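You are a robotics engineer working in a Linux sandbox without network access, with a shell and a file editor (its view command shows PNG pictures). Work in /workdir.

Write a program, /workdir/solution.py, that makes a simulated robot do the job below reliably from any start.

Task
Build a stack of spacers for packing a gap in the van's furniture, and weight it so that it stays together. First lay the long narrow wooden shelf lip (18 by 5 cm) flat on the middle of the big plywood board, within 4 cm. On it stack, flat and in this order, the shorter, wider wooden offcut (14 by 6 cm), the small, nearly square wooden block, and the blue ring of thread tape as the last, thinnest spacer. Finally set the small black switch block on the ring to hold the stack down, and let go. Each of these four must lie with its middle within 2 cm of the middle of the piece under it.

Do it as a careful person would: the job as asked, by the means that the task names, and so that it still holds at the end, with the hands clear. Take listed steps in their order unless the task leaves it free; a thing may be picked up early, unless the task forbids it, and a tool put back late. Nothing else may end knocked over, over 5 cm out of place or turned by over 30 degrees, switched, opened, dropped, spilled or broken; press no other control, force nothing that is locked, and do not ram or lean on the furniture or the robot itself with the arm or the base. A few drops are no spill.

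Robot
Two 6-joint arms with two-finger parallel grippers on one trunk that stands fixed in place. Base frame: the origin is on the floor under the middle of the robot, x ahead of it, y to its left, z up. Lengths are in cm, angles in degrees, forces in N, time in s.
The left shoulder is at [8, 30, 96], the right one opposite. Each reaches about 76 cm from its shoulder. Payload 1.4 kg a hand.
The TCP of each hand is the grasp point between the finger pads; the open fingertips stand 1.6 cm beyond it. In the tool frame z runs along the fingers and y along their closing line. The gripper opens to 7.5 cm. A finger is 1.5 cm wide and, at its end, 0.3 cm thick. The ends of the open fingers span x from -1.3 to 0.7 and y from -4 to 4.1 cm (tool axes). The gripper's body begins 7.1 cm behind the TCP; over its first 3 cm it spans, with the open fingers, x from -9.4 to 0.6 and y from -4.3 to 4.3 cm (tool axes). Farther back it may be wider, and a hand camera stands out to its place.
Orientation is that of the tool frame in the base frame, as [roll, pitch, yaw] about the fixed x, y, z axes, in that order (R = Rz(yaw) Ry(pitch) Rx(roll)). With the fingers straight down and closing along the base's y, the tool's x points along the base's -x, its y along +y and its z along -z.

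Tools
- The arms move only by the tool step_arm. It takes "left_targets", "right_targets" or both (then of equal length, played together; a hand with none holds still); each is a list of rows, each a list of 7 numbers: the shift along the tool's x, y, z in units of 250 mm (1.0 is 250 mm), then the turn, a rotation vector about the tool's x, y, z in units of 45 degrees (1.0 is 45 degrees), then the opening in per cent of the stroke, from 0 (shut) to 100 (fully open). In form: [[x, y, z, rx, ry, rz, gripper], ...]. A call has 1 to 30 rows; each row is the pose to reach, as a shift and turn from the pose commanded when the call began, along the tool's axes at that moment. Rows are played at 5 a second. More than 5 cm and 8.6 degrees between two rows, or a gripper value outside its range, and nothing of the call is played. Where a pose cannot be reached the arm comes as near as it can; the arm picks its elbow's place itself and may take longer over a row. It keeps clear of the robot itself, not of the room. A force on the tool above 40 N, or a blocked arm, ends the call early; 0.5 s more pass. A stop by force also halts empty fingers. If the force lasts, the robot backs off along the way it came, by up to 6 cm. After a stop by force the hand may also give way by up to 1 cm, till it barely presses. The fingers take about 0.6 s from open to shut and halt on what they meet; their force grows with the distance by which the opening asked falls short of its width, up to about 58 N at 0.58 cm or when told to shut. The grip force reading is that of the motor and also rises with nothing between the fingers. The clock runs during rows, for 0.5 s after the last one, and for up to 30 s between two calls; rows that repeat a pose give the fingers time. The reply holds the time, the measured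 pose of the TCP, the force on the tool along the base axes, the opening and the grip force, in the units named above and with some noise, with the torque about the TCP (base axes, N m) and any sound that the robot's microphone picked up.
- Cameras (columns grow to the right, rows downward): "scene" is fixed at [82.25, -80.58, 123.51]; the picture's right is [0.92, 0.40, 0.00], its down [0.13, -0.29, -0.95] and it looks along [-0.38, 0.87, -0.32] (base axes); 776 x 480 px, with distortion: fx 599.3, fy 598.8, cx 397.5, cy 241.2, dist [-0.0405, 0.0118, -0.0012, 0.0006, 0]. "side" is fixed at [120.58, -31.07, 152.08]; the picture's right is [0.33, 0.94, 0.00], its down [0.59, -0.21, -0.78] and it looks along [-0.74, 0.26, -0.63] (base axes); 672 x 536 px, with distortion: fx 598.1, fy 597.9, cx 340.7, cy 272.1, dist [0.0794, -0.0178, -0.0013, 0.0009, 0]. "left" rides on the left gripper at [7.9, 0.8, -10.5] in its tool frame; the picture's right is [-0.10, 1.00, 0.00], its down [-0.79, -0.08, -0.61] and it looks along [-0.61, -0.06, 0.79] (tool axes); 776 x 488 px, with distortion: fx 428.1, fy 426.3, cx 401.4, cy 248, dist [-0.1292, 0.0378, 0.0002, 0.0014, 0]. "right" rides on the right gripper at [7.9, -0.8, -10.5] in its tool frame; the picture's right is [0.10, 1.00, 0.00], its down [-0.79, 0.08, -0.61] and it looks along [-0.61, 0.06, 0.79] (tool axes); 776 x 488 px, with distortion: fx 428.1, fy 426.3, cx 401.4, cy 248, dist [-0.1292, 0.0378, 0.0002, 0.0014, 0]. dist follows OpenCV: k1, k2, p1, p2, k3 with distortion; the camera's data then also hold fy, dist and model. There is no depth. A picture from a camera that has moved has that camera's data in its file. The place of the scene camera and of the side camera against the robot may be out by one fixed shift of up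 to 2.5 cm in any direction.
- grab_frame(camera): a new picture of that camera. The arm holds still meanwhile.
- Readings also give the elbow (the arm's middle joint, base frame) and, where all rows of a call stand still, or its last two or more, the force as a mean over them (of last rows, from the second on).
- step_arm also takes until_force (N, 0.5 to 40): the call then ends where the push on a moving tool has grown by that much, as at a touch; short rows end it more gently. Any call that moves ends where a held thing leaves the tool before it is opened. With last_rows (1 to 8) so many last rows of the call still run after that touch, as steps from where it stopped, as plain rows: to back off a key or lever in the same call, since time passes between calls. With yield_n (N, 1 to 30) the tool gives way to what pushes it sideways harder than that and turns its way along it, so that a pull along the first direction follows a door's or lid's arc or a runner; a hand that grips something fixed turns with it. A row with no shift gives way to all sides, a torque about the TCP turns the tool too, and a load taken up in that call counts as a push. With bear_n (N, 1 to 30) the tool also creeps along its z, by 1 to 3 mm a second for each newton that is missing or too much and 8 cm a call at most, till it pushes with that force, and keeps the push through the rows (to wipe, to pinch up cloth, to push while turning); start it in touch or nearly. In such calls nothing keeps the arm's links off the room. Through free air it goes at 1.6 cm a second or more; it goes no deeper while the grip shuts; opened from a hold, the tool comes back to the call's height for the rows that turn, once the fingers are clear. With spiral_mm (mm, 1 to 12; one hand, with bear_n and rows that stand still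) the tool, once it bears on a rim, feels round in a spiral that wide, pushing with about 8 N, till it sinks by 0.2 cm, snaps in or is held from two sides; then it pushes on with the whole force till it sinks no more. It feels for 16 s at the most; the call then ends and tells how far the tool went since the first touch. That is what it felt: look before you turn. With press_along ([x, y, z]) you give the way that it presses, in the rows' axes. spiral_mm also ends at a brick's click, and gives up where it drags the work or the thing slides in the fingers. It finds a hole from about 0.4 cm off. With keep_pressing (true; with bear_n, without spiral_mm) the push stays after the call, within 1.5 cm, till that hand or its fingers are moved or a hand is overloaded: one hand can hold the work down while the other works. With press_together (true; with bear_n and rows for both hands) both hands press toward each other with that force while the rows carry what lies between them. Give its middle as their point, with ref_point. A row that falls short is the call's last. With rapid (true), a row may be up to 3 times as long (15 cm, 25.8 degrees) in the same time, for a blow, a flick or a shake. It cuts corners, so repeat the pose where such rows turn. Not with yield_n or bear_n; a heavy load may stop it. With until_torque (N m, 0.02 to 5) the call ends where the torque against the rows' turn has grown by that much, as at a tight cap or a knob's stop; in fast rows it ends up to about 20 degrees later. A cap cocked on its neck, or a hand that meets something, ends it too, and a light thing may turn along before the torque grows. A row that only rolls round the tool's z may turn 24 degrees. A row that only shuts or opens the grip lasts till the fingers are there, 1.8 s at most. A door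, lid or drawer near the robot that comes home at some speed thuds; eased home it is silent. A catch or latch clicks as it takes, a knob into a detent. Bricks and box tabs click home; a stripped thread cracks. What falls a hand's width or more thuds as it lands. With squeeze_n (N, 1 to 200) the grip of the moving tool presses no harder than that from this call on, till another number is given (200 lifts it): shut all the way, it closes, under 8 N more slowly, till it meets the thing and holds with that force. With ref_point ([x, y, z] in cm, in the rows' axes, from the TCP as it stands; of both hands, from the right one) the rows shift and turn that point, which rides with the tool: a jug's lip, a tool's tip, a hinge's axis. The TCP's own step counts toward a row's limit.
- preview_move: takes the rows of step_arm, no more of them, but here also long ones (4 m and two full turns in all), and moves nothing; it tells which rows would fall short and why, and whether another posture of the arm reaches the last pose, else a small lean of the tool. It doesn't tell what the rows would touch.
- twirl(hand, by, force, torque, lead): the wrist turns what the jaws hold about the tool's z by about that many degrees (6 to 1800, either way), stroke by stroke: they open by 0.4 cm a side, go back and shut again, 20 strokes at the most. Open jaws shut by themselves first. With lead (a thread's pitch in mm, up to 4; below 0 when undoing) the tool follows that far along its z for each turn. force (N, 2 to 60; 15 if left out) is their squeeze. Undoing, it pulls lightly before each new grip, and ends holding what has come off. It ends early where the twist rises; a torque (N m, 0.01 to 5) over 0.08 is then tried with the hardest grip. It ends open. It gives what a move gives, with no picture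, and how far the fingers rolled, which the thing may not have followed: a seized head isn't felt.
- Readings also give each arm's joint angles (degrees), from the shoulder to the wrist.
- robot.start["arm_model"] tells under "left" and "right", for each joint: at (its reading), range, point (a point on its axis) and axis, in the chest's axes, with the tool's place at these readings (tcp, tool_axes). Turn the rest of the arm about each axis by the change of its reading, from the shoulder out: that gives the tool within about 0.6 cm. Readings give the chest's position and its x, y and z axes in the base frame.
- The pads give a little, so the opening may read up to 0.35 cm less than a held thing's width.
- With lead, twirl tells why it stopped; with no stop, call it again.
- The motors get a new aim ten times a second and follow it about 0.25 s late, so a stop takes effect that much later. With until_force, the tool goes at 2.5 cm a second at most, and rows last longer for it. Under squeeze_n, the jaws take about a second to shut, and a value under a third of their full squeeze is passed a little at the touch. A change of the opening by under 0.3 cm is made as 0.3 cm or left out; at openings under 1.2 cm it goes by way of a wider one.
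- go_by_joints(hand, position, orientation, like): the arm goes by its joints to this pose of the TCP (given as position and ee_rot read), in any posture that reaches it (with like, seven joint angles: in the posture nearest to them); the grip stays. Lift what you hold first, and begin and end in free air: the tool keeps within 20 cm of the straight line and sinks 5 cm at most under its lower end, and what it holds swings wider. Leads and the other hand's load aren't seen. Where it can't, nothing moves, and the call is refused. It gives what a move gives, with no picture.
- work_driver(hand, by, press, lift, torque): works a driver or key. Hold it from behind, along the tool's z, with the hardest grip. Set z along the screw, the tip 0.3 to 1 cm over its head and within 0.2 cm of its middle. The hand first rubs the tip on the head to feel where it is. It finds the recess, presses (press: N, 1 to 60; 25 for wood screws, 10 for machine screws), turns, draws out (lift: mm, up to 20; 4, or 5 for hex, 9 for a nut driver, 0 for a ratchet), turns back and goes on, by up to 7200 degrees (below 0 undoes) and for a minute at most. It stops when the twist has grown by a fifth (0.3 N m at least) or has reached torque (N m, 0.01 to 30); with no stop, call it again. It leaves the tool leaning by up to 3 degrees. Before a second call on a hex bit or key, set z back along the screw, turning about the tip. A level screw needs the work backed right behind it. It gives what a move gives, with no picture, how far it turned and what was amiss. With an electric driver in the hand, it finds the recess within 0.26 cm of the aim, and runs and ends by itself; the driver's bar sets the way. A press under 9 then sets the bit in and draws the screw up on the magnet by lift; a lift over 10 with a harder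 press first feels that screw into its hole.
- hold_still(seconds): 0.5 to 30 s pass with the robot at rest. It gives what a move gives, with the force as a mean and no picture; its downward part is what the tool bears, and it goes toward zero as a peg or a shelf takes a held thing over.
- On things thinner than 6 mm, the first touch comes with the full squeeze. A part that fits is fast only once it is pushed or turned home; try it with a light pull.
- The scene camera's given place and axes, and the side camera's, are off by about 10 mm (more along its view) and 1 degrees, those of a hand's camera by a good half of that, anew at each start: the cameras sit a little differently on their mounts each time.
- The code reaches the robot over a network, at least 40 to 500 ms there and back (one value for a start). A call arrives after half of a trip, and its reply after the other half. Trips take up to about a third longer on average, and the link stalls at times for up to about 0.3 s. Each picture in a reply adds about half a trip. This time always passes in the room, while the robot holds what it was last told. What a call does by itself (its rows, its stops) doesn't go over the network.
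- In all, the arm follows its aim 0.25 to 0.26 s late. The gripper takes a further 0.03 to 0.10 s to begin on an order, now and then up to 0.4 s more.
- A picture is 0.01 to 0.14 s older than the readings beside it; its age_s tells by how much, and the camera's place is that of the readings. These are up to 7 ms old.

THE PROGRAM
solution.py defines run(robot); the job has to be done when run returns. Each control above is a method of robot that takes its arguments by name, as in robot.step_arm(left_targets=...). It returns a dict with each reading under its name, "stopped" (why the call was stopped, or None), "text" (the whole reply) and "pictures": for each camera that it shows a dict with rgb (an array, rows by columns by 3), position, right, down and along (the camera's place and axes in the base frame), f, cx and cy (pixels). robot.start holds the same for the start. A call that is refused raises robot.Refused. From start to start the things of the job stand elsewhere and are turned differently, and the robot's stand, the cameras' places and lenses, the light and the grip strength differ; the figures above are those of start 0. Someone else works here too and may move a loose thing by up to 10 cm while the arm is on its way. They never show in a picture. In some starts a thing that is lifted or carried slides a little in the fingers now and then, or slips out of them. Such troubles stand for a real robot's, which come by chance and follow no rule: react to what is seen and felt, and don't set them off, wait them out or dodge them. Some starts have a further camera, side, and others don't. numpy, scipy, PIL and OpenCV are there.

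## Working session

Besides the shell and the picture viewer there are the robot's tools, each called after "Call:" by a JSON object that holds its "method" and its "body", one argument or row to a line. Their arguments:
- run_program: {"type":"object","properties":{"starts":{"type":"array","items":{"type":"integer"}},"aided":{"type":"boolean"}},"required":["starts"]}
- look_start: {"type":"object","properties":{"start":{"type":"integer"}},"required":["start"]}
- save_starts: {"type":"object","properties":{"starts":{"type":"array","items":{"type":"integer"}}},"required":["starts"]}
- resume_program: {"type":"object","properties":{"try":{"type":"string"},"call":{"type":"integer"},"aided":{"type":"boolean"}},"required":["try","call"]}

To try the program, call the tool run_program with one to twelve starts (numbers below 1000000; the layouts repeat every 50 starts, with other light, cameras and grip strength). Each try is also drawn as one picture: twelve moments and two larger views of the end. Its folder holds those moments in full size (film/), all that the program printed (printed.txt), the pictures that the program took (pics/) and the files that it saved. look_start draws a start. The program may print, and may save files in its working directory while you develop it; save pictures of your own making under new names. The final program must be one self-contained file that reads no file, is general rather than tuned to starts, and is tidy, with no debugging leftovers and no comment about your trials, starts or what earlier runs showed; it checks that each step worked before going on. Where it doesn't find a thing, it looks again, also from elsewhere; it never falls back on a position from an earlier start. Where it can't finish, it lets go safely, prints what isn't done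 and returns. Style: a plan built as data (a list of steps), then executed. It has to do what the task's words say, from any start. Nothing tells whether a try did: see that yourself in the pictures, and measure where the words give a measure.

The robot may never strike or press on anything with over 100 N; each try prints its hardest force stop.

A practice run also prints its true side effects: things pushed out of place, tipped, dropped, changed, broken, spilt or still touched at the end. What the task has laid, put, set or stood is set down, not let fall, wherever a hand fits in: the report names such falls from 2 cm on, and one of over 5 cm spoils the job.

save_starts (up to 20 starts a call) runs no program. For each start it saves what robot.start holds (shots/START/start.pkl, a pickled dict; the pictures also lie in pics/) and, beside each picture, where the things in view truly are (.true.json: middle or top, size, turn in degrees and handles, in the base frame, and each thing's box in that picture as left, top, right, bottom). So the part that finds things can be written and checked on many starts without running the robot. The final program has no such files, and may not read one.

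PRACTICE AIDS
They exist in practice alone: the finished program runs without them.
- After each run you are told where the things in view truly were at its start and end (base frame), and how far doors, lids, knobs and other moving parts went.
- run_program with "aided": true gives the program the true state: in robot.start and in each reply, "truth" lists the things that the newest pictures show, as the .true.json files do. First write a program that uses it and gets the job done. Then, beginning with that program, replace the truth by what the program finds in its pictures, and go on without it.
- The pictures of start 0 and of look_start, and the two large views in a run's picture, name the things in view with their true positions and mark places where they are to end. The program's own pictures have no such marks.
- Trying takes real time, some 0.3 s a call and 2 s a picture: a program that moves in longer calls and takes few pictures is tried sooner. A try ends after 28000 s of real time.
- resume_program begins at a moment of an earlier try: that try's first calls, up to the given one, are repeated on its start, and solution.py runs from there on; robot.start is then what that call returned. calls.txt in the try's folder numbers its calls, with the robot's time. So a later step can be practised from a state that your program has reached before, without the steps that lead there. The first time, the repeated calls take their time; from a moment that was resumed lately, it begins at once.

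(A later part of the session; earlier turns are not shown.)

View /workdir/v/a.png

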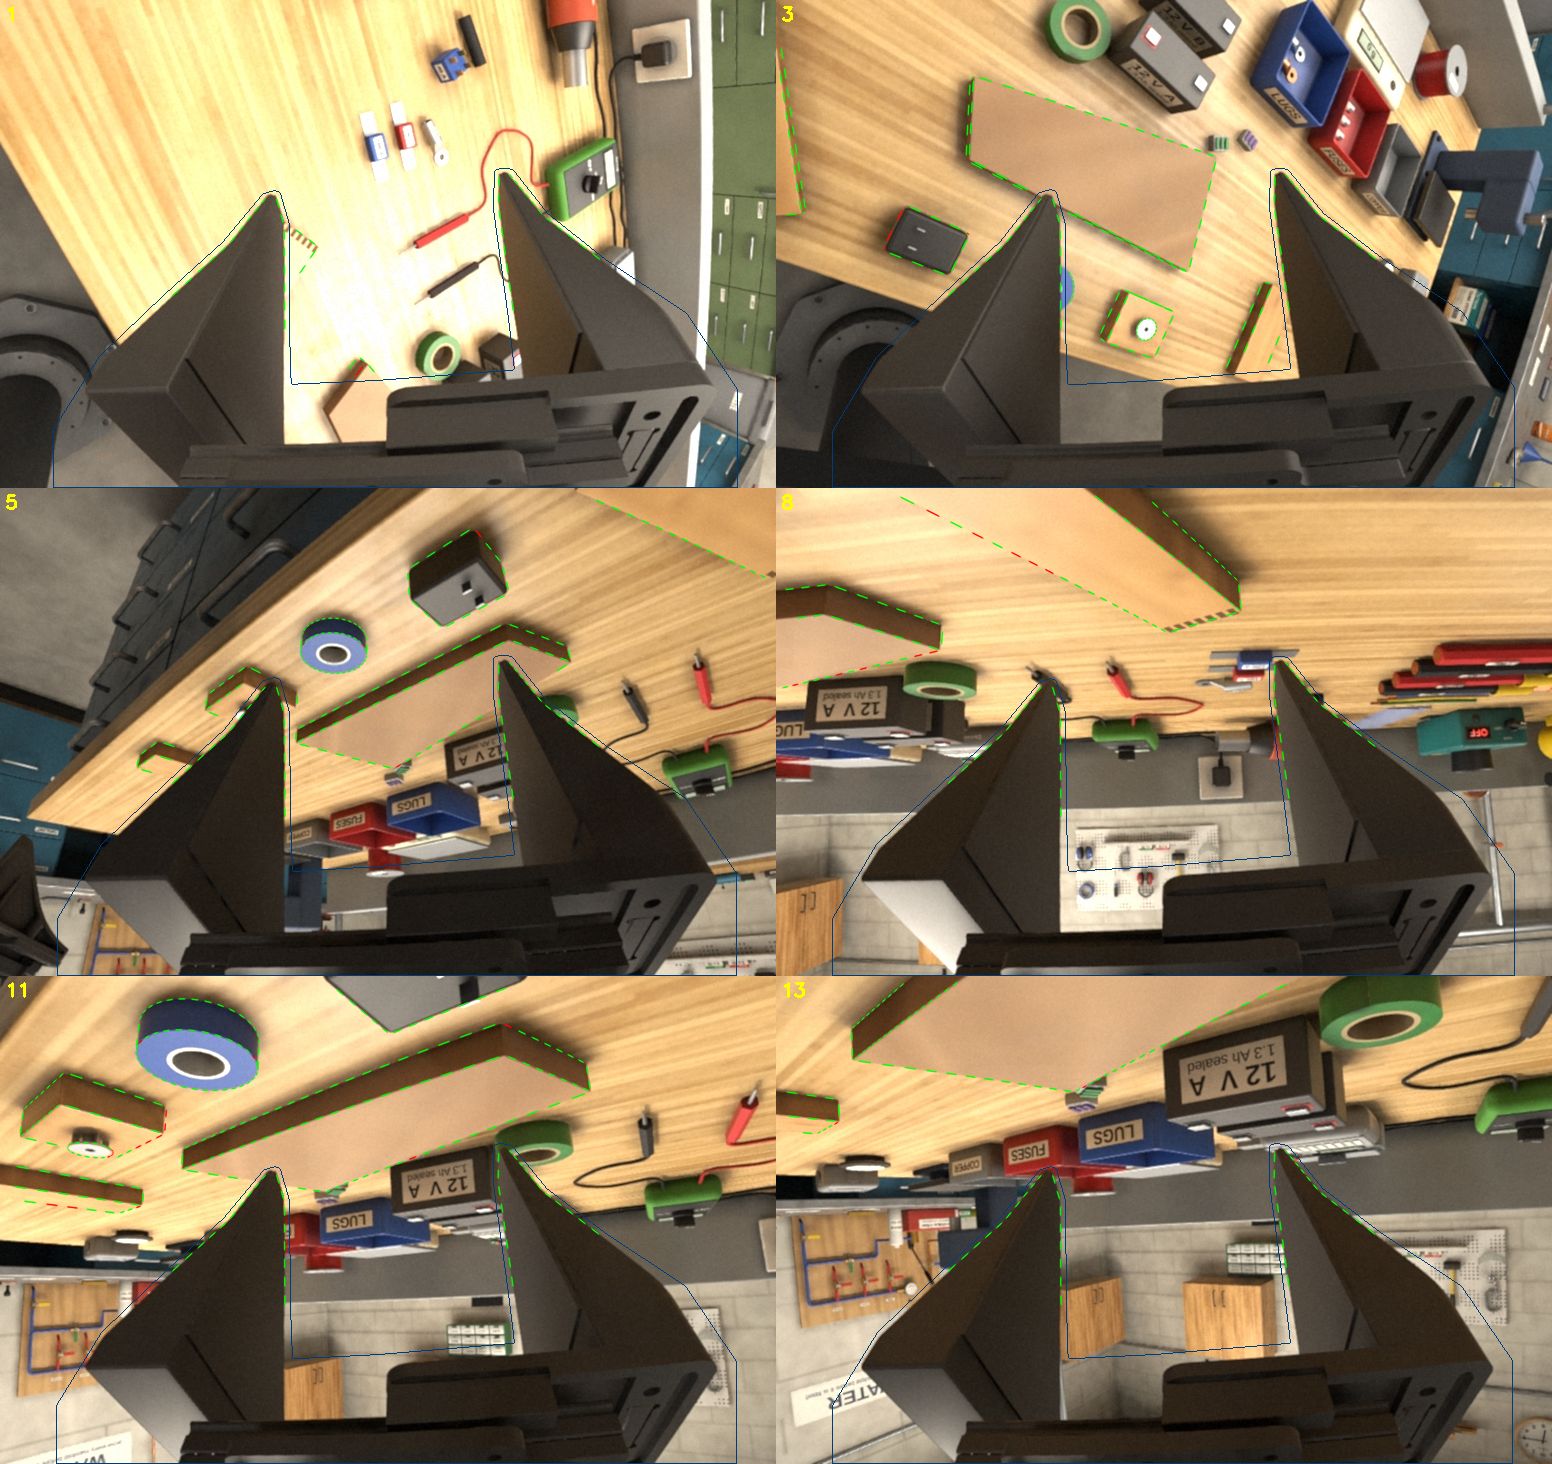

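```bash
cd /workdir && ls && wc -l src/* && cat src/a_geometry.py src/b_shapes.py
```

```text
base.py
build.sh
cal1.py
cal2.py
cal3.py
cal4.py
cal5.py
dev.py
exp1.py
exp2.py
exp3.py
fing.pkl
kin.py
lg.py
lib.py
mont.py
pics
runs
shots
solution.py
src
start0
v
vis0.py
vis1.py
  157 src/a_geometry.py
  103 src/b_shapes.py
  113 src/c_picture.py
  244 src/d_world.py
  617 total
"""Stacks four spacers on the plywood board and weights them with the switch block.

The hand cameras fit edge models of the things and of the fingers. One filter keeps the
things' poses together with each arm's own errors, so the fingers are steered by where
they really are. Lengths are in cm; angles are in degrees unless they are rotation vectors.
"""
from dataclasses import dataclass, field

import cv2
import numpy as np

HANDS = ("left", "right")
SIDE = {"left": 1, "right": -1}
BENCH_Z = 90.0
UP = np.array([0.0, 0.0, 1.0])


# ---------------------------------------------------------------- geometry

def turn(vector):
    return cv2.Rodrigues(np.asarray(vector, float))[0]


def turn_vector(rotation):
    skew = (rotation - rotation.T)[[2, 0, 1], [1, 2, 0]] / 2
    sine, cosine = np.linalg.norm(skew), (np.trace(rotation) - 1) / 2
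    if cosine < -0.9:
        return cv2.Rodrigues(np.ascontiguousarray(rotation))[0].ravel()
    return skew * (np.arctan2(sine, cosine) / sine if sine > 1e-12 else 1.0)


def frame(position=(0, 0, 0), rotation=None):
    pose = np.eye(4)
    pose[:3, 3] = position
    if rotation is not None:
        left, _, right = np.linalg.svd(rotation)
        pose[:3, :3] = left @ right
    return pose


def nudge(six):
    """The frame of a shift and a rotation vector."""
    pose = np.eye(4)
    pose[:3, 3], pose[:3, :3] = six[:3], turn(six[3:])
    return pose


def inverse(pose):
    back = np.eye(4)
    back[:3, :3] = pose[:3, :3].T
    back[:3, 3] = -back[:3, :3] @ pose[:3, 3]
    return back


def apply(pose, points):
    return np.asarray(points) @ pose[:3, :3].T + pose[:3, 3]


def shifted(pose, by):
    return frame(by) @ pose


def flat(x, y, z, yaw):
    return nudge([x, y, z, 0, 0, np.radians(yaw)])


def yaw_of(pose):
    return np.degrees(np.arctan2(pose[1, 0], pose[0, 0]))


def lean_of(pose):
    return np.degrees(np.arccos(np.clip(pose[2, 2], -1, 1)))


def wrap(angle, period=360):
    return (angle + period / 2) % period - period / 2


def ahead(heading):
    return np.array([np.cos(np.radians(heading)), np.sin(np.radians(heading)), 0.0])


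def tool_frame(position, heading, tilt):
    """Jaws level, fingers tilted from straight down toward the heading, camera behind them."""
    sine, cosine = np.sin(np.radians(tilt)), np.cos(np.radians(tilt))
    x, z = -cosine * ahead(heading) - sine * UP, sine * ahead(heading) - cosine * UP
    return frame(position, np.column_stack([x, np.cross(z, x), z]))


def apart(a, b):
    """The distance and the angle between two poses."""
    angle = np.linalg.norm(turn_vector(a[:3, :3].T @ b[:3, :3]))
    return np.linalg.norm(a[:3, 3] - b[:3, 3]), np.degrees(angle)


def between(a, b, share):
    pose = a @ nudge(np.r_[0, 0, 0, share * turn_vector(a[:3, :3].T @ b[:3, :3])])
    pose[:3, 3] = a[:3, 3] + share * (b[:3, 3] - a[:3, 3])
    return pose


def read_pose(reply, hand):
    roll, pitch, yaw = np.radians(reply[hand + "_ee_rot"])
    return frame(reply[hand + "_position"], turn([0, 0, yaw]) @ turn([0, pitch, 0]) @ turn([roll, 0, 0]))


class Kinematics:
    """An arm's six joints, from the model that the robot gives."""

    def __init__(self, start, hand):
        model, chest = start["arm_model"][hand], np.array(start["chest position"])
        self.used = np.linalg.norm(model["axis"], axis=1) > 0.5
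        self.at, self.range, self.points, axes = (
            np.array(model[key], float)[self.used] for key in ("at", "range", "point", "axis"))
        self.points += chest
        self.axes = axes / np.linalg.norm(axes, axis=1)[:, None]
        self.tool = frame(chest + model["tcp"], np.array(model["tool_axes"]).T)

    def chain(self, joints):
        """The tool's pose, a point on each joint's axis, and the axes."""
        pose, points, axes = np.eye(4), np.empty((6, 3)), np.empty((6, 3))
        for i, angle in enumerate(np.radians(joints - self.at)):
            points[i], axes[i] = apply(pose, self.points[i]), pose[:3, :3] @ self.axes[i]
            link = np.eye(4)
            link[:3, :3] = turn(self.axes[i] * angle)
            link[:3, 3] = self.points[i] - link[:3, :3] @ self.points[i]
            pose = pose @ link
        return pose @ self.tool, points, axes

    def forward(self, joints):
        return self.chain(joints)[0]

    def solve(self, goal, seed, margin=1.0):
        """The joints that reach the goal, or None."""
        joints, last = np.array(seed, float), np.inf
        for count in range(40):
            pose, points, axes = self.chain(joints)
            error = np.r_[goal[:3, 3] - pose[:3, 3], 20 * turn_vector(goal[:3, :3] @ pose[:3, :3].T)]
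            size = np.linalg.norm(error)
            if size < 0.005:
                return joints
            if count > 8 and size > 0.97 * last:
                break
            slope = np.vstack([np.cross(axes, pose[:3, 3] - points).T, 20 * axes.T])
            step = np.degrees(np.linalg.solve(slope.T @ slope + min(size, 2) * np.eye(6), slope.T @ error))
            step *= min(1, 30 / abs(step).max())
            joints = np.clip(joints + step, self.range[:, 0] + margin, self.range[:, 1] - margin)
            last = size
        return None

    def loads(self, joints):
        """About how hard the arm's own weight turns each joint, in units of 3 N m."""
        pose, points, axes = self.chain(joints)
        masses = [(2, 0.9, points[2]), (3, 0.7, points[3]), (4, 0.4, points[4]),
                  (6, 1.0, apply(pose, [-4, 0, -11]))]
        return np.array([sum(mass * np.cross(place - points[i], -UP) @ axes[i]
                             for last, mass, place in masses if i < last) for i in range(6)]) / 30


# ---------------------------------------------------------------- shapes

def rectangle(length, width):
    return np.array([[-length, -width], [length, -width], [length, width], [-length, width]]) / 2


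def circle(diameter, corners):
    angles = np.arange(corners) * 2 * np.pi / corners
    return np.c_[np.cos(angles), np.sin(angles)] * diameter / 2 * (1 + np.pi ** 2 / (3 * corners ** 2))


# Which way the log colour changes from outside an edge to inside it.
TONES = {"wood": (1, -1.55, 0.55), "blue": (-1, 0, 1), "black": (-1, -1, -1), "steel": (-1, 0, 1),
         "lit": (1, 1, 1), "shaded": (0, -1, -1), "any": (0, 0, 0)}


class Prism:
    """An upright prism over a convex outline, in its thing's own axes."""

    def __init__(self, outline, low, high, tone):
        self.outline, self.low, self.high, self.tone = np.array(outline, float), low, high, tone
        along = np.roll(self.outline, -1, axis=0) - self.outline
        outward = np.c_[along[:, 1], -along[:, 0], np.zeros(len(along))]
        outward /= np.linalg.norm(outward, axis=1)[:, None]
        self.normals = np.vstack([outward, UP, -UP])
        self.offsets = np.r_[(outward[:, :2] * self.outline).sum(axis=1), high, -low]

    def corners(self):
        return np.array([[x, y, z] for z in (self.low, self.high) for x, y in self.outline])

    def distance(self, points):
        """Roughly how far the points lie outside; below zero inside."""
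        beyond = points @ self.normals.T - self.offsets
        side, level = beyond[..., :-2].max(axis=-1), beyond[..., -2:].max(axis=-1)
        return np.hypot(np.maximum(side, 0), np.maximum(level, 0)) + np.minimum(np.maximum(side, level), 0)

    def hides(self, points, eye, rim):
        room = self.offsets + rim - points @ self.normals.T
        rate = (eye - points) @ self.normals.T
        share = room / np.where(abs(rate) < 1e-9, 1e-9, rate)
        return np.where(rate < 0, share, 0).max(axis=1).clip(0) < np.where(rate >= 0, share, 1).min(axis=1)

    def edges(self, eye):
        """The edges in sight, each as its two ends, a way into its face, and its tone."""
        facing = self.normals @ eye > self.offsets
        sides, top, bottom = facing[:-2], facing[-2], facing[-1]
        wall = "shaded" if self.tone == "wood" else self.tone
        crease = {"wood": "lit", "blue": "any"}.get(self.tone)
        found = []
        for i, a in enumerate(self.outline):
            b = self.outline[(i + 1) % len(sides)]
            for z, cap, down, tone in ((self.high, top, -UP, self.tone), (self.low, bottom, UP, wall)):
                if cap and sides[i]:
                    found.append((np.r_[a, z], np.r_[b, z], -self.normals[i], crease))
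                elif cap:
                    found.append((np.r_[a, z], np.r_[b, z], -self.normals[i], tone))
                elif sides[i]:
                    found.append((np.r_[a, z], np.r_[b, z], down, wall))
            if sides[i] != sides[i - 1]:
                inward = (b if sides[i] else self.outline[i - 1]) - a
                found.append((np.r_[a, self.low], np.r_[a, self.high], np.r_[inward, 0], wall))
        return [edge for edge in found if edge[3]]


@dataclass
class Shape:
    title: str
    body: Prism
    period: float = 180          # the turn after which it looks the same; 0 if round
    fittings: list = field(default_factory=list)

    @property
    def parts(self):
        return [self.body] + self.fittings

    @property
    def top(self):
        return max(part.high for part in self.parts)


SHAPES = {
    "board": Shape("plywood board",
                   Prism([[-4.65, -13.2], [9.27, -10.05], [1.56, 16.7], [-4.95, 13.78]], 0, 1.77, "wood"), 360),
    "lip": Shape("shelf lip", Prism(rectangle(18, 5), 0, 1.87, "wood")),
    "offcut": Shape("offcut", Prism(rectangle(14, 6), 0, 1.87, "wood")),
    "block": Shape("small block", Prism(rectangle(7, 6), 0, 1.87, "wood"),
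                   fittings=[Prism(circle(2.5, 16), 2.8, 2.95, "steel")]),
    "ring": Shape("tape ring", Prism(circle(5.4, 32), 0, 1.5, "blue"), 0),
    "switch": Shape("switch block", Prism(rectangle(5.35, 3.88), 0.05, 2.9, "black")),
}

# One open finger in the tool's axes, y counted from its pad: the two outlines that the
# hand's camera sees, and the rest of its bulk.
FINGER_BACK = np.array([[0.49, 0, 1.6], [-0.76, 0, 1.51], [-3.01, 0, -1.5]])
FINGER_FRONT = np.array([[0.45, 0.32, 1.6], [0.89, 0.51, -1.64], [1.2, 1.13, -4.0]])
FINGER_ROOT = np.array([[0.6, 2.5, -5.2], [0.6, 2.5, -7.0], [0.6, 0, -7.0], [-7.0, 0, -6.8]])
FULL_OPENING = 7.5


def finger_points(points, opening, side):
    return (points + [0, opening / 2, 0]) * [1, side, 1]
```

```bash
cd /workdir && cat src/c_picture.py src/d_world.py
```

```text
# ---------------------------------------------------------------- pictures

class Picture:
    """One picture of a hand's camera, with the means to find edges in it."""
    DIRECTIONS = 8

    def __init__(self, shot):
        self.rgb = np.asarray(shot["rgb"])[..., :3].astype(np.float32)
        self.size = np.array(self.rgb.shape[1::-1])
        self.focal = np.array([shot["f"], shot.get("fy", shot["f"])])
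        self.middle = np.array([shot["cx"], shot["cy"]])
        self.lens = np.array(shot.get("dist", [0] * 5), float)[:4]
        self.given = frame(shot["position"], np.column_stack([shot["right"], shot["down"], shot["along"]]))
        self.soft = cv2.GaussianBlur(self.rgb, (0, 0), 0.7)
        self.log = np.log(cv2.GaussianBlur(self.rgb, (0, 0), 1.0) + 12)
        self.warmth = self.log[..., 0] - self.log[..., 2]
        self.hidden = np.zeros(self.rgb.shape[:2], np.uint8)
        slopes = [cv2.Sobel(self.log, -1, dx, 1 - dx) / 8 for dx in (1, 0)]
        self.whiten = self._whitening(slopes)
        self.maps = self._edge_maps([cv2.transform(slope, self.whiten) for slope in slopes])

    def _whitening(self, slopes):
        """The colour scaling under which grain and the bench's stripes have unit size."""
        wooden = (self.warmth > 0.2) & (self.log[..., 1] > np.percentile(self.log[..., 1], 45))
        if wooden.mean() < 0.02:
            wooden[:] = True
        samples = np.vstack([cv2.blur(slope, (3, 3))[wooden][::5] for slope in slopes]).astype(float)
        kept = samples[np.linalg.norm(samples, axis=1) <= np.percentile(np.linalg.norm(samples, axis=1), 90)]
        for _ in range(3):
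            values, vectors = np.linalg.eigh(kept.T @ kept / len(kept) + 1e-7 * np.eye(3))
            whiten = (vectors / np.sqrt(values)).T
            kept = samples[np.linalg.norm(samples @ whiten.T, axis=1) < 4]
        return whiten.astype(np.float32)

    def _edge_maps(self, slopes):
        """At half size, per blur and direction: how much more edge there is than round about."""
        strengths = []
        for angle in np.arange(self.DIRECTIONS) * np.pi / self.DIRECTIONS:
            stroke = np.zeros((11, 11), np.float32)
            for step in np.linspace(-5, 5, 41):
                stroke[round(5 + step * np.cos(angle)), round(5 - step * np.sin(angle))] += 1 / 41
            across = cv2.filter2D(cv2.addWeighted(slopes[0], np.cos(angle), slopes[1], np.sin(angle), 0), -1, stroke)
            strengths.append(np.sqrt(cv2.transform(across * across, np.ones((1, 3), np.float32))))
        maps = []
        for i, strength in enumerate(strengths):
            clear = np.maximum(strength - strengths[i - self.DIRECTIONS // 2], 0) ** 2
            edge = cv2.resize(clear / (clear + 12), None, fx=0.5, fy=0.5, interpolation=cv2.INTER_AREA)
            levels = [cv2.GaussianBlur(cv2.dilate(edge, np.ones((grow, grow))), (0, 0), blur)
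                      for grow, blur in ((3, 2.2), (1, 1.3), (1, 0.5))]
            maps.append([level - 0.7 * cv2.blur(level, (21, 21)) for level in levels])
        return np.array(maps).swapaxes(0, 1)

    def project(self, points):
        """Pixels of points that are given in the camera's axes."""
        depth = np.maximum(points[..., 2], 0.5)
        x, y = points[..., 0] / depth, points[..., 1] / depth
        k1, k2, p1, p2 = self.lens
        square = np.minimum(x * x + y * y, 2.5)
        scale = 1 + k1 * square + k2 * square * square
        bent = [x * scale + 2 * p1 * x * y + p2 * (square + 2 * x * x),
                y * scale + p1 * (square + 2 * y * y) + 2 * p2 * x * y]
        return np.stack(bent, axis=-1) * self.focal + self.middle

    def hide_fingers(self, mount, opening, rim):
        to_camera = inverse(mount)
        self.hidden[:] = 0
        for side in (1, -1):
            outline = np.vstack([FINGER_BACK[::-1], FINGER_FRONT, FINGER_ROOT[:2]])
            outline = np.vstack([finger_points(outline, opening, side), finger_points(FINGER_ROOT[3:], opening, side)])
            pixels = self.project(apply(to_camera, outline))
            pixels = np.insert(pixels, -1, pixels[-2:] + [0, 300], axis=0)
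            cv2.fillPoly(self.hidden, [np.rint(pixels).astype(np.int32)], 1)
        rail = self.project(apply(to_camera, [[0.6, y, -6.2] for y in np.linspace(-1, 1, 5) * (opening / 2 + 2.5)]))
        cv2.fillPoly(self.hidden, [np.rint(np.vstack([rail, rail[[-1, 0]] + [0, 300]])).astype(np.int32)], 1)
        self.hidden = cv2.dilate(self.hidden, cv2.getStructuringElement(cv2.MORPH_ELLIPSE, (2 * rim + 1,) * 2))

    def inside(self, pixels, border=3):
        return ((pixels > border) & (pixels < self.size - 1 - border)).all(axis=-1)

    def in_sight(self, pixels):
        x, y = np.moveaxis(np.clip(np.rint(pixels), 0, self.size - 1).astype(int), -1, 0)
        return self.inside(pixels) & (self.hidden[y, x] == 0)

    def match(self, a, b, normals, tones, reach):
        """For strokes from a to b: how far along its normal the nearest fitting edge lies, and how clear it is."""
        steps = np.arange(-reach - 2.5, reach + 2.6, 0.5)
        grid = (a[:, None, None] + (b - a)[:, None, None] * np.linspace(0.06, 0.94, 9)[None, None, :, None]
                + normals[:, None, None] * steps[None, :, None, None]).astype(np.float32)
        profile = cv2.remap(self.soft, grid.reshape(len(a), -1, 2), None, cv2.INTER_LINEAR,
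                            borderMode=cv2.BORDER_REPLICATE).reshape(*grid.shape[:3], 3).mean(axis=2)
        level = cv2.blur(profile, (9, 1))[:, 1:-1] + 12
        rise, steps = profile[:, 2:] - profile[:, :-2], steps[1:-1]
        slope = (rise / level) @ self.whiten.T
        strength = np.linalg.norm(slope, axis=2)
        strength *= np.where(((rise / level) * tones[:, None]).sum(axis=2) >= 0, 1, 0.3)
        peak = (strength >= np.roll(strength, 1, axis=1)) & (strength > np.roll(strength, -1, axis=1))
        clear = peak * strength ** 2 / (strength ** 2 + 12) * (abs(steps) <= reach)
        best = (clear * strength ** 0.25 * np.exp(-(steps / reach) ** 2)).argmax(axis=1).clip(4, len(steps) - 5)
        rows, near = np.arange(len(a)), best[:, None] + np.arange(-4, 5)
        even = (rise[rows[:, None], near] / level[rows, best][:, None]) @ self.whiten.T
        bump = (even * slope[rows, best][:, None]).sum(axis=2)
        bump = np.maximum(bump - 0.6 * bump.max(axis=1, keepdims=True), 0) + 1e-9
        return (bump * steps[near]).sum(axis=1) / bump.sum(axis=1), clear[rows, best]

    def from_above(self, image, camera, xs, ys, z):
        """The image as a map of the level z, and which cells of it are in sight."""
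        grid = np.stack(np.meshgrid(xs, ys, [z], indexing="ij"), axis=-1)[:, :, 0]
        points = apply(inverse(camera), grid)
        pixels = self.project(points)
        seen = self.in_sight(pixels) & (points[..., 2] > 3)
        return cv2.remap(image, pixels.astype(np.float32), None, cv2.INTER_LINEAR), seen


# ---------------------------------------------------------------- what is where

def spread(cm, degrees):
    return np.r_[np.broadcast_to(cm, 3), np.radians(np.broadcast_to(degrees, 3))]


# An arm's errors: joint offsets, sag per load, the camera's seat, and a rest that varies with posture.
OFFSETS, SAG, SEAT, REST = slice(0, 6), slice(6, 12), slice(12, 18), slice(18, 24)
ARM_SPREAD = np.r_[1.2, 1.2, 1.5, 2.5, 2.5, 2.5, [0.6] * 6, spread(0.5, 0.7), spread(0.15, 0.3)]
LYING = spread([1.0, 1.0, 0.02], [0.1, 0.1, 8])
SETTLED = spread([0.3, 0.3, 0.03], [0.1, 0.1, 3])


@dataclass
class Strokes:
    """Short pieces of the edges that a picture should show, in their owners' axes."""
    owner: np.ndarray
    edge: np.ndarray
    a: np.ndarray
    b: np.ndarray
    inward: np.ndarray
    tone: np.ndarray

    def only(self, kept):
        return Strokes(*(column[kept] for column in vars(self).values()))


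class World:
    """A Kalman filter over the errors of both arms and the poses of the things."""

    def __init__(self, start):
        self.kinematics = {hand: Kinematics(start, hand) for hand in HANDS}
        sizes = {**{hand: len(ARM_SPREAD) for hand in HANDS}, **{name: 6 for name in SHAPES}}
        ends = np.cumsum(list(sizes.values()))
        self.index = {key: np.arange(end - size, end) for (key, size), end in zip(sizes.items(), ends)}
        self.state, self.cov = np.zeros(ends[-1]), np.eye(ends[-1])
        self.anchor, self.holder = {}, {}
        self.joints, self.loads, self.opening, self.given_seat = {}, {}, {}, {}
        self.random = np.random.default_rng(0)
        for hand in HANDS:
            self._reset(self.index[hand], ARM_SPREAD)
            self.read(hand, start)
            self.given_seat[hand] = inverse(self.kinematics[hand].tool) @ Picture(start["pictures"][hand]).given

    def _reset(self, index, sigma):
        self.state[index], self.cov[index], self.cov[:, index] = 0, 0, 0
        self.cov[index, index] = np.square(sigma)

    def read(self, hand, reply):
        """Takes over an arm's readings; the farther it has moved, the less is known of its rest error."""
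        kinematics = self.kinematics[hand]
        coarse = np.array(reply[hand + "_joint angles"])[kinematics.used]
        fine = kinematics.solve(read_pose(reply, hand), coarse, margin=-5)
        joints = coarse if fine is None or abs(fine - coarse).max() > 1 else fine
        if hand in self.joints:
            keep, rest = np.exp(-np.linalg.norm(joints - self.joints[hand]) / 60), self.index[hand][REST]
            self.state[rest] *= keep
            self.cov[rest] *= keep
            self.cov[:, rest] *= keep
            self.cov[rest, rest] += (1 - keep ** 2) * ARM_SPREAD[REST] ** 2
        self.joints[hand], self.loads[hand] = joints, kinematics.loads(joints)
        self.opening[hand] = reply[hand + "_opening"]

    def tool(self, hand, state=None, joints=None):
        """Where the tool really is, now or at other joint readings."""
        errors = (self.state if state is None else state)[self.index[hand]]
        loads = self.loads[hand] if joints is None else self.kinematics[hand].loads(joints)
        joints = self.joints[hand] if joints is None else joints
        return self.kinematics[hand].forward(joints + errors[OFFSETS] + errors[SAG] * loads) @ nudge(errors[REST])

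    def joints_for(self, hand, goal, seed, margin=1.0):
        """The joint readings at which the tool really is at the goal, or None."""
        kinematics, joints = self.kinematics[hand], seed
        for _ in range(3):
            error = inverse(self.tool(hand, joints=joints)) @ kinematics.forward(joints)
            joints = kinematics.solve(goal @ error, joints, margin)
            if joints is None:
                break
        return joints

    def seat(self, hand, state=None):
        """The camera's pose in the tool's axes."""
        return self.given_seat[hand] @ nudge((self.state if state is None else state)[self.index[hand][SEAT]])

    def camera(self, hand):
        return self.tool(hand) @ self.seat(hand)

    def local(self, name, state=None):
        """A thing's pose in the base frame, or in the axes of the tool that holds it."""
        return self.anchor[name] @ nudge((self.state if state is None else state)[self.index[name]])

    def pose(self, name):
        return self.tool(self.holder[name]) @ self.local(name) if self.holder[name] else self.local(name)

    def put(self, name, pose, sigma, holder=None):
        self.anchor[name] = inverse(self.tool(holder)) @ pose if holder else pose
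        self.holder[name] = holder
        self._reset(self.index[name], sigma * (np.arange(6) < (6 if SHAPES[name].period else 5)) + 1e-5)

    def forget(self, name):
        self.anchor.pop(name, None)
        self.holder.pop(name, None)

    def save(self):
        return self.state.copy(), self.cov.copy(), dict(self.anchor), dict(self.holder)

    def restore(self, saved):
        self.state, self.cov, self.anchor, self.holder = (part.copy() for part in saved)

    def _in_camera(self, hand, state):
        """The frame of each thing, and of the fingers, in the camera's axes."""
        frames = {"fingers": inverse(self.seat(hand, state))}
        frames[hand], frames[None] = frames["fingers"], frames["fingers"] @ inverse(self.tool(hand, state))
        for name, holder in self.holder.items():
            if holder not in frames:
                frames[holder] = frames[None] @ self.tool(holder, state)
            frames[name] = frames[holder] @ self.local(name, state)
        return frames

    def _pixels(self, picture, hand, strokes, points, state):
        frames, placed = self._in_camera(hand, state), np.empty_like(points)
        for owner in set(strokes.owner):
            placed[..., strokes.owner == owner, :] = apply(frames[owner], points[..., strokes.owner == owner, :])
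        return picture.project(placed)

    def _strokes(self, picture, hand, names):
        frames, rows = self._in_camera(hand, self.state), []
        for name in names:
            if name == "fingers":
                edges = [(*finger_points(line[i:i + 2], self.opening[hand], side), np.array([0, way * side, 0]), "black")
                         for line, way in ((FINGER_BACK, 1), (FINGER_FRONT, -1)) for i in (0, 1) for side in (1, -1)]
            else:
                edges = [edge for part in SHAPES[name].parts for edge in part.edges(inverse(frames[name])[:3, 3])]
            for number, (a, b, inward, tone) in enumerate(edges):
                length = np.linalg.norm(b - a) * picture.focal[0] / max(apply(frames[name], (a + b) / 2)[2], 8)
                cuts = np.linspace(a, b, max(1, round(length / 20)) + 1)
                rows += [(name, number, p, q, inward / np.linalg.norm(inward), TONES[tone]) for p, q in zip(cuts, cuts[1:])]
        strokes = Strokes(*(np.array(column) for column in zip(*rows)))
        middles = (strokes.a + strokes.b) / 2
        for owner in names:
            middles[strokes.owner == owner] = apply(frames[owner], middles[strokes.owner == owner])
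        kept = (middles[:, 2] > 3) & picture.inside(picture.project(middles), -60)
        for name in self.anchor:
            back = inverse(frames[name])
            for part in SHAPES[name].parts:
                rim = np.where(strokes.owner == name, -0.02, np.where(strokes.owner == "fingers", 0.3, -0.02))
                kept &= ~part.hides(apply(back, middles), back[:3, 3], rim[:, None])
        return strokes.only(kept)

    def _slopes(self, picture, hand, strokes, index):
        """The strokes' middles in pixels, and how they move with these parts of the state."""
        middles = (strokes.a + strokes.b) / 2
        pixels, slopes = self._pixels(picture, hand, strokes, middles, self.state), []
        for i in index:
            state = self.state.copy()
            state[i] += 1e-4
            slopes.append((self._pixels(picture, hand, strokes, middles, state) - pixels) / 1e-4)
        return pixels, np.stack(slopes, axis=-1)

    def _search(self, picture, hand, names, index, cov):
        """Moves these parts of the state, within their covariance, to where the edges fit best."""
        strokes = self._strokes(picture, hand, names)
        if len(strokes.owner) < 5:
            return
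        pixels, slopes = self._slopes(picture, hand, strokes, index)
        values, vectors = np.linalg.eigh(cov)
        root = vectors * np.sqrt(values.clip(0))
        ends = self._pixels(picture, hand, strokes, np.array([strokes.a, strokes.b]), self.state)
        along = ends[1] - ends[0]
        weights = np.minimum(np.linalg.norm(along, axis=1) / 20, 1.3).astype(np.float32)
        direction = np.rint(np.arctan2(along[:, 0], -along[:, 1]) / np.pi * Picture.DIRECTIONS).astype(int)
        _, sizes, ways = np.linalg.svd((slopes @ root).reshape(-1, len(index)), full_matrices=False)
        sizes /= np.sqrt(len(pixels))
        ways, sizes = ways[sizes > 0.3], sizes[sizes > 0.3]
        if not len(sizes):
            return
        moves = (slopes @ root @ ways.T).reshape(-1, len(sizes)).T.astype(np.float32) / 2
        blind = np.ones(picture.maps.shape[2:], bool)
        blind[2:-2, 2:-2] = False if names == ["fingers"] else picture.hidden[::2, ::2][2:-2, 2:-2] > 0
        maps = np.where(blind, np.float32(0.08), picture.maps)
        guesses = 1.3 * self.random.standard_normal((int(np.clip(4 * np.prod(1 + sizes / 3), 500, 12000)), len(sizes)))
        guesses[0] = 0
        for level, jitter, kept in ((0, 3, 150), (0, 2, 100), (1, 1.5, 60), (1, 1, 40), (2, 0.7, 20), (2, 0.4, 8), (2, 0, 1)):
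            spots = (guesses.astype(np.float32) @ moves).reshape(len(guesses), -1, 2) + (pixels / 2 + 0.25).astype(np.float32)
            x, y = (spots[..., i].clip(0, blind.shape[1 - i] - 1).astype(np.int32) for i in (0, 1))
            score = maps[level][direction % Picture.DIRECTIONS, y, x] @ weights - 0.12 * (guesses ** 2).sum(axis=1)
            best = guesses[np.argsort(-score)[:kept]]
            guesses = np.tile(best, (max(2, 1500 // kept), 1))
            guesses[len(best):] += self.random.standard_normal(guesses[len(best):].shape) * np.minimum(jitter / sizes, 0.5)
        self.state[index] += root @ ways.T @ best[0]

    def _measure(self, picture, hand, strokes, reach):
        """Each stroke's normal, the offset of its edge, that edge's clearness, and the stroke's worth."""
        middles = (strokes.a + strokes.b) / 2
        points = np.array([strokes.a, strokes.b, middles, middles + 0.05 * strokes.inward])
        a, b, middle, inner = self._pixels(picture, hand, strokes, points, self.state)
        length = np.linalg.norm(b - a, axis=1)
        normals = (b - a)[:, ::-1] * [-1, 1] / np.maximum(length, 1e-6)[:, None]
        normals *= np.where(((inner - middle) * normals).sum(axis=1) < 0, -1, 1)[:, None]
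        offsets, clear = picture.match(a, b, normals, strokes.tone, reach)
        seen = np.where(strokes.owner == "fingers", picture.inside(middle), picture.in_sight(a) & picture.in_sight(b))
        return normals, offsets, clear, seen * np.minimum(length / 20, 1)

    def _refine(self, picture, hand, names, prior, reaches):
        """An iterated filter update from the present state. Gives each owner's fit."""
        keys = {hand} | {key for name in names if name != "fingers" for key in (name, self.holder[name]) if key}
        index = np.concatenate([self.index[key] for key in sorted(keys)])
        strokes, gain = self._strokes(picture, hand, names), None
        if not len(strokes.owner):
            self.state = prior.copy()
            return {name: Fit(0, 0) for name in names}
        for count, reach in enumerate(reaches):
            if count % 2 == 0:
                slopes = self._slopes(picture, hand, strokes, index)[1]
            normals, offsets, clear, worth = self._measure(picture, hand, strokes, reach)
            rows = np.einsum("ij,ijk->ik", normals, slopes)
            wanted, left = offsets + rows @ (self.state - prior)[index], offsets
            for _ in range(3):
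                weights = worth * clear / (1 + (left / (0.3 * reach)) ** 2) ** 2
                information = rows.T @ (rows * weights[:, None])
                gain = self.cov[:, index] @ np.linalg.inv(np.eye(len(index)) + information @ self.cov[np.ix_(index, index)])
                self.state = prior + gain @ rows.T @ (weights * wanted)
                left = wanted - rows @ (self.state - prior)[index]
        self.cov -= gain @ information @ self.cov[index]
        self.cov = (self.cov + self.cov.T) / 2
        return self._fits(picture, hand, strokes, names)

    def _fits(self, picture, hand, strokes, names):
        _, offsets, clear, worth = self._measure(picture, hand, strokes, 2.5)
        met = worth * np.minimum(clear / 0.6, 1) * np.clip(2 - abs(offsets), 0, 1)
        return {name: Fit(worth[strokes.owner == name].sum(), met[strokes.owner == name].sum()) for name in names}


@dataclass
class Fit:
    """How many strokes of a thing a picture should show, and how many it does."""
    due: float
    met: float

    @property
    def share(self):
        return self.met / max(self.due, 1e-6)
```

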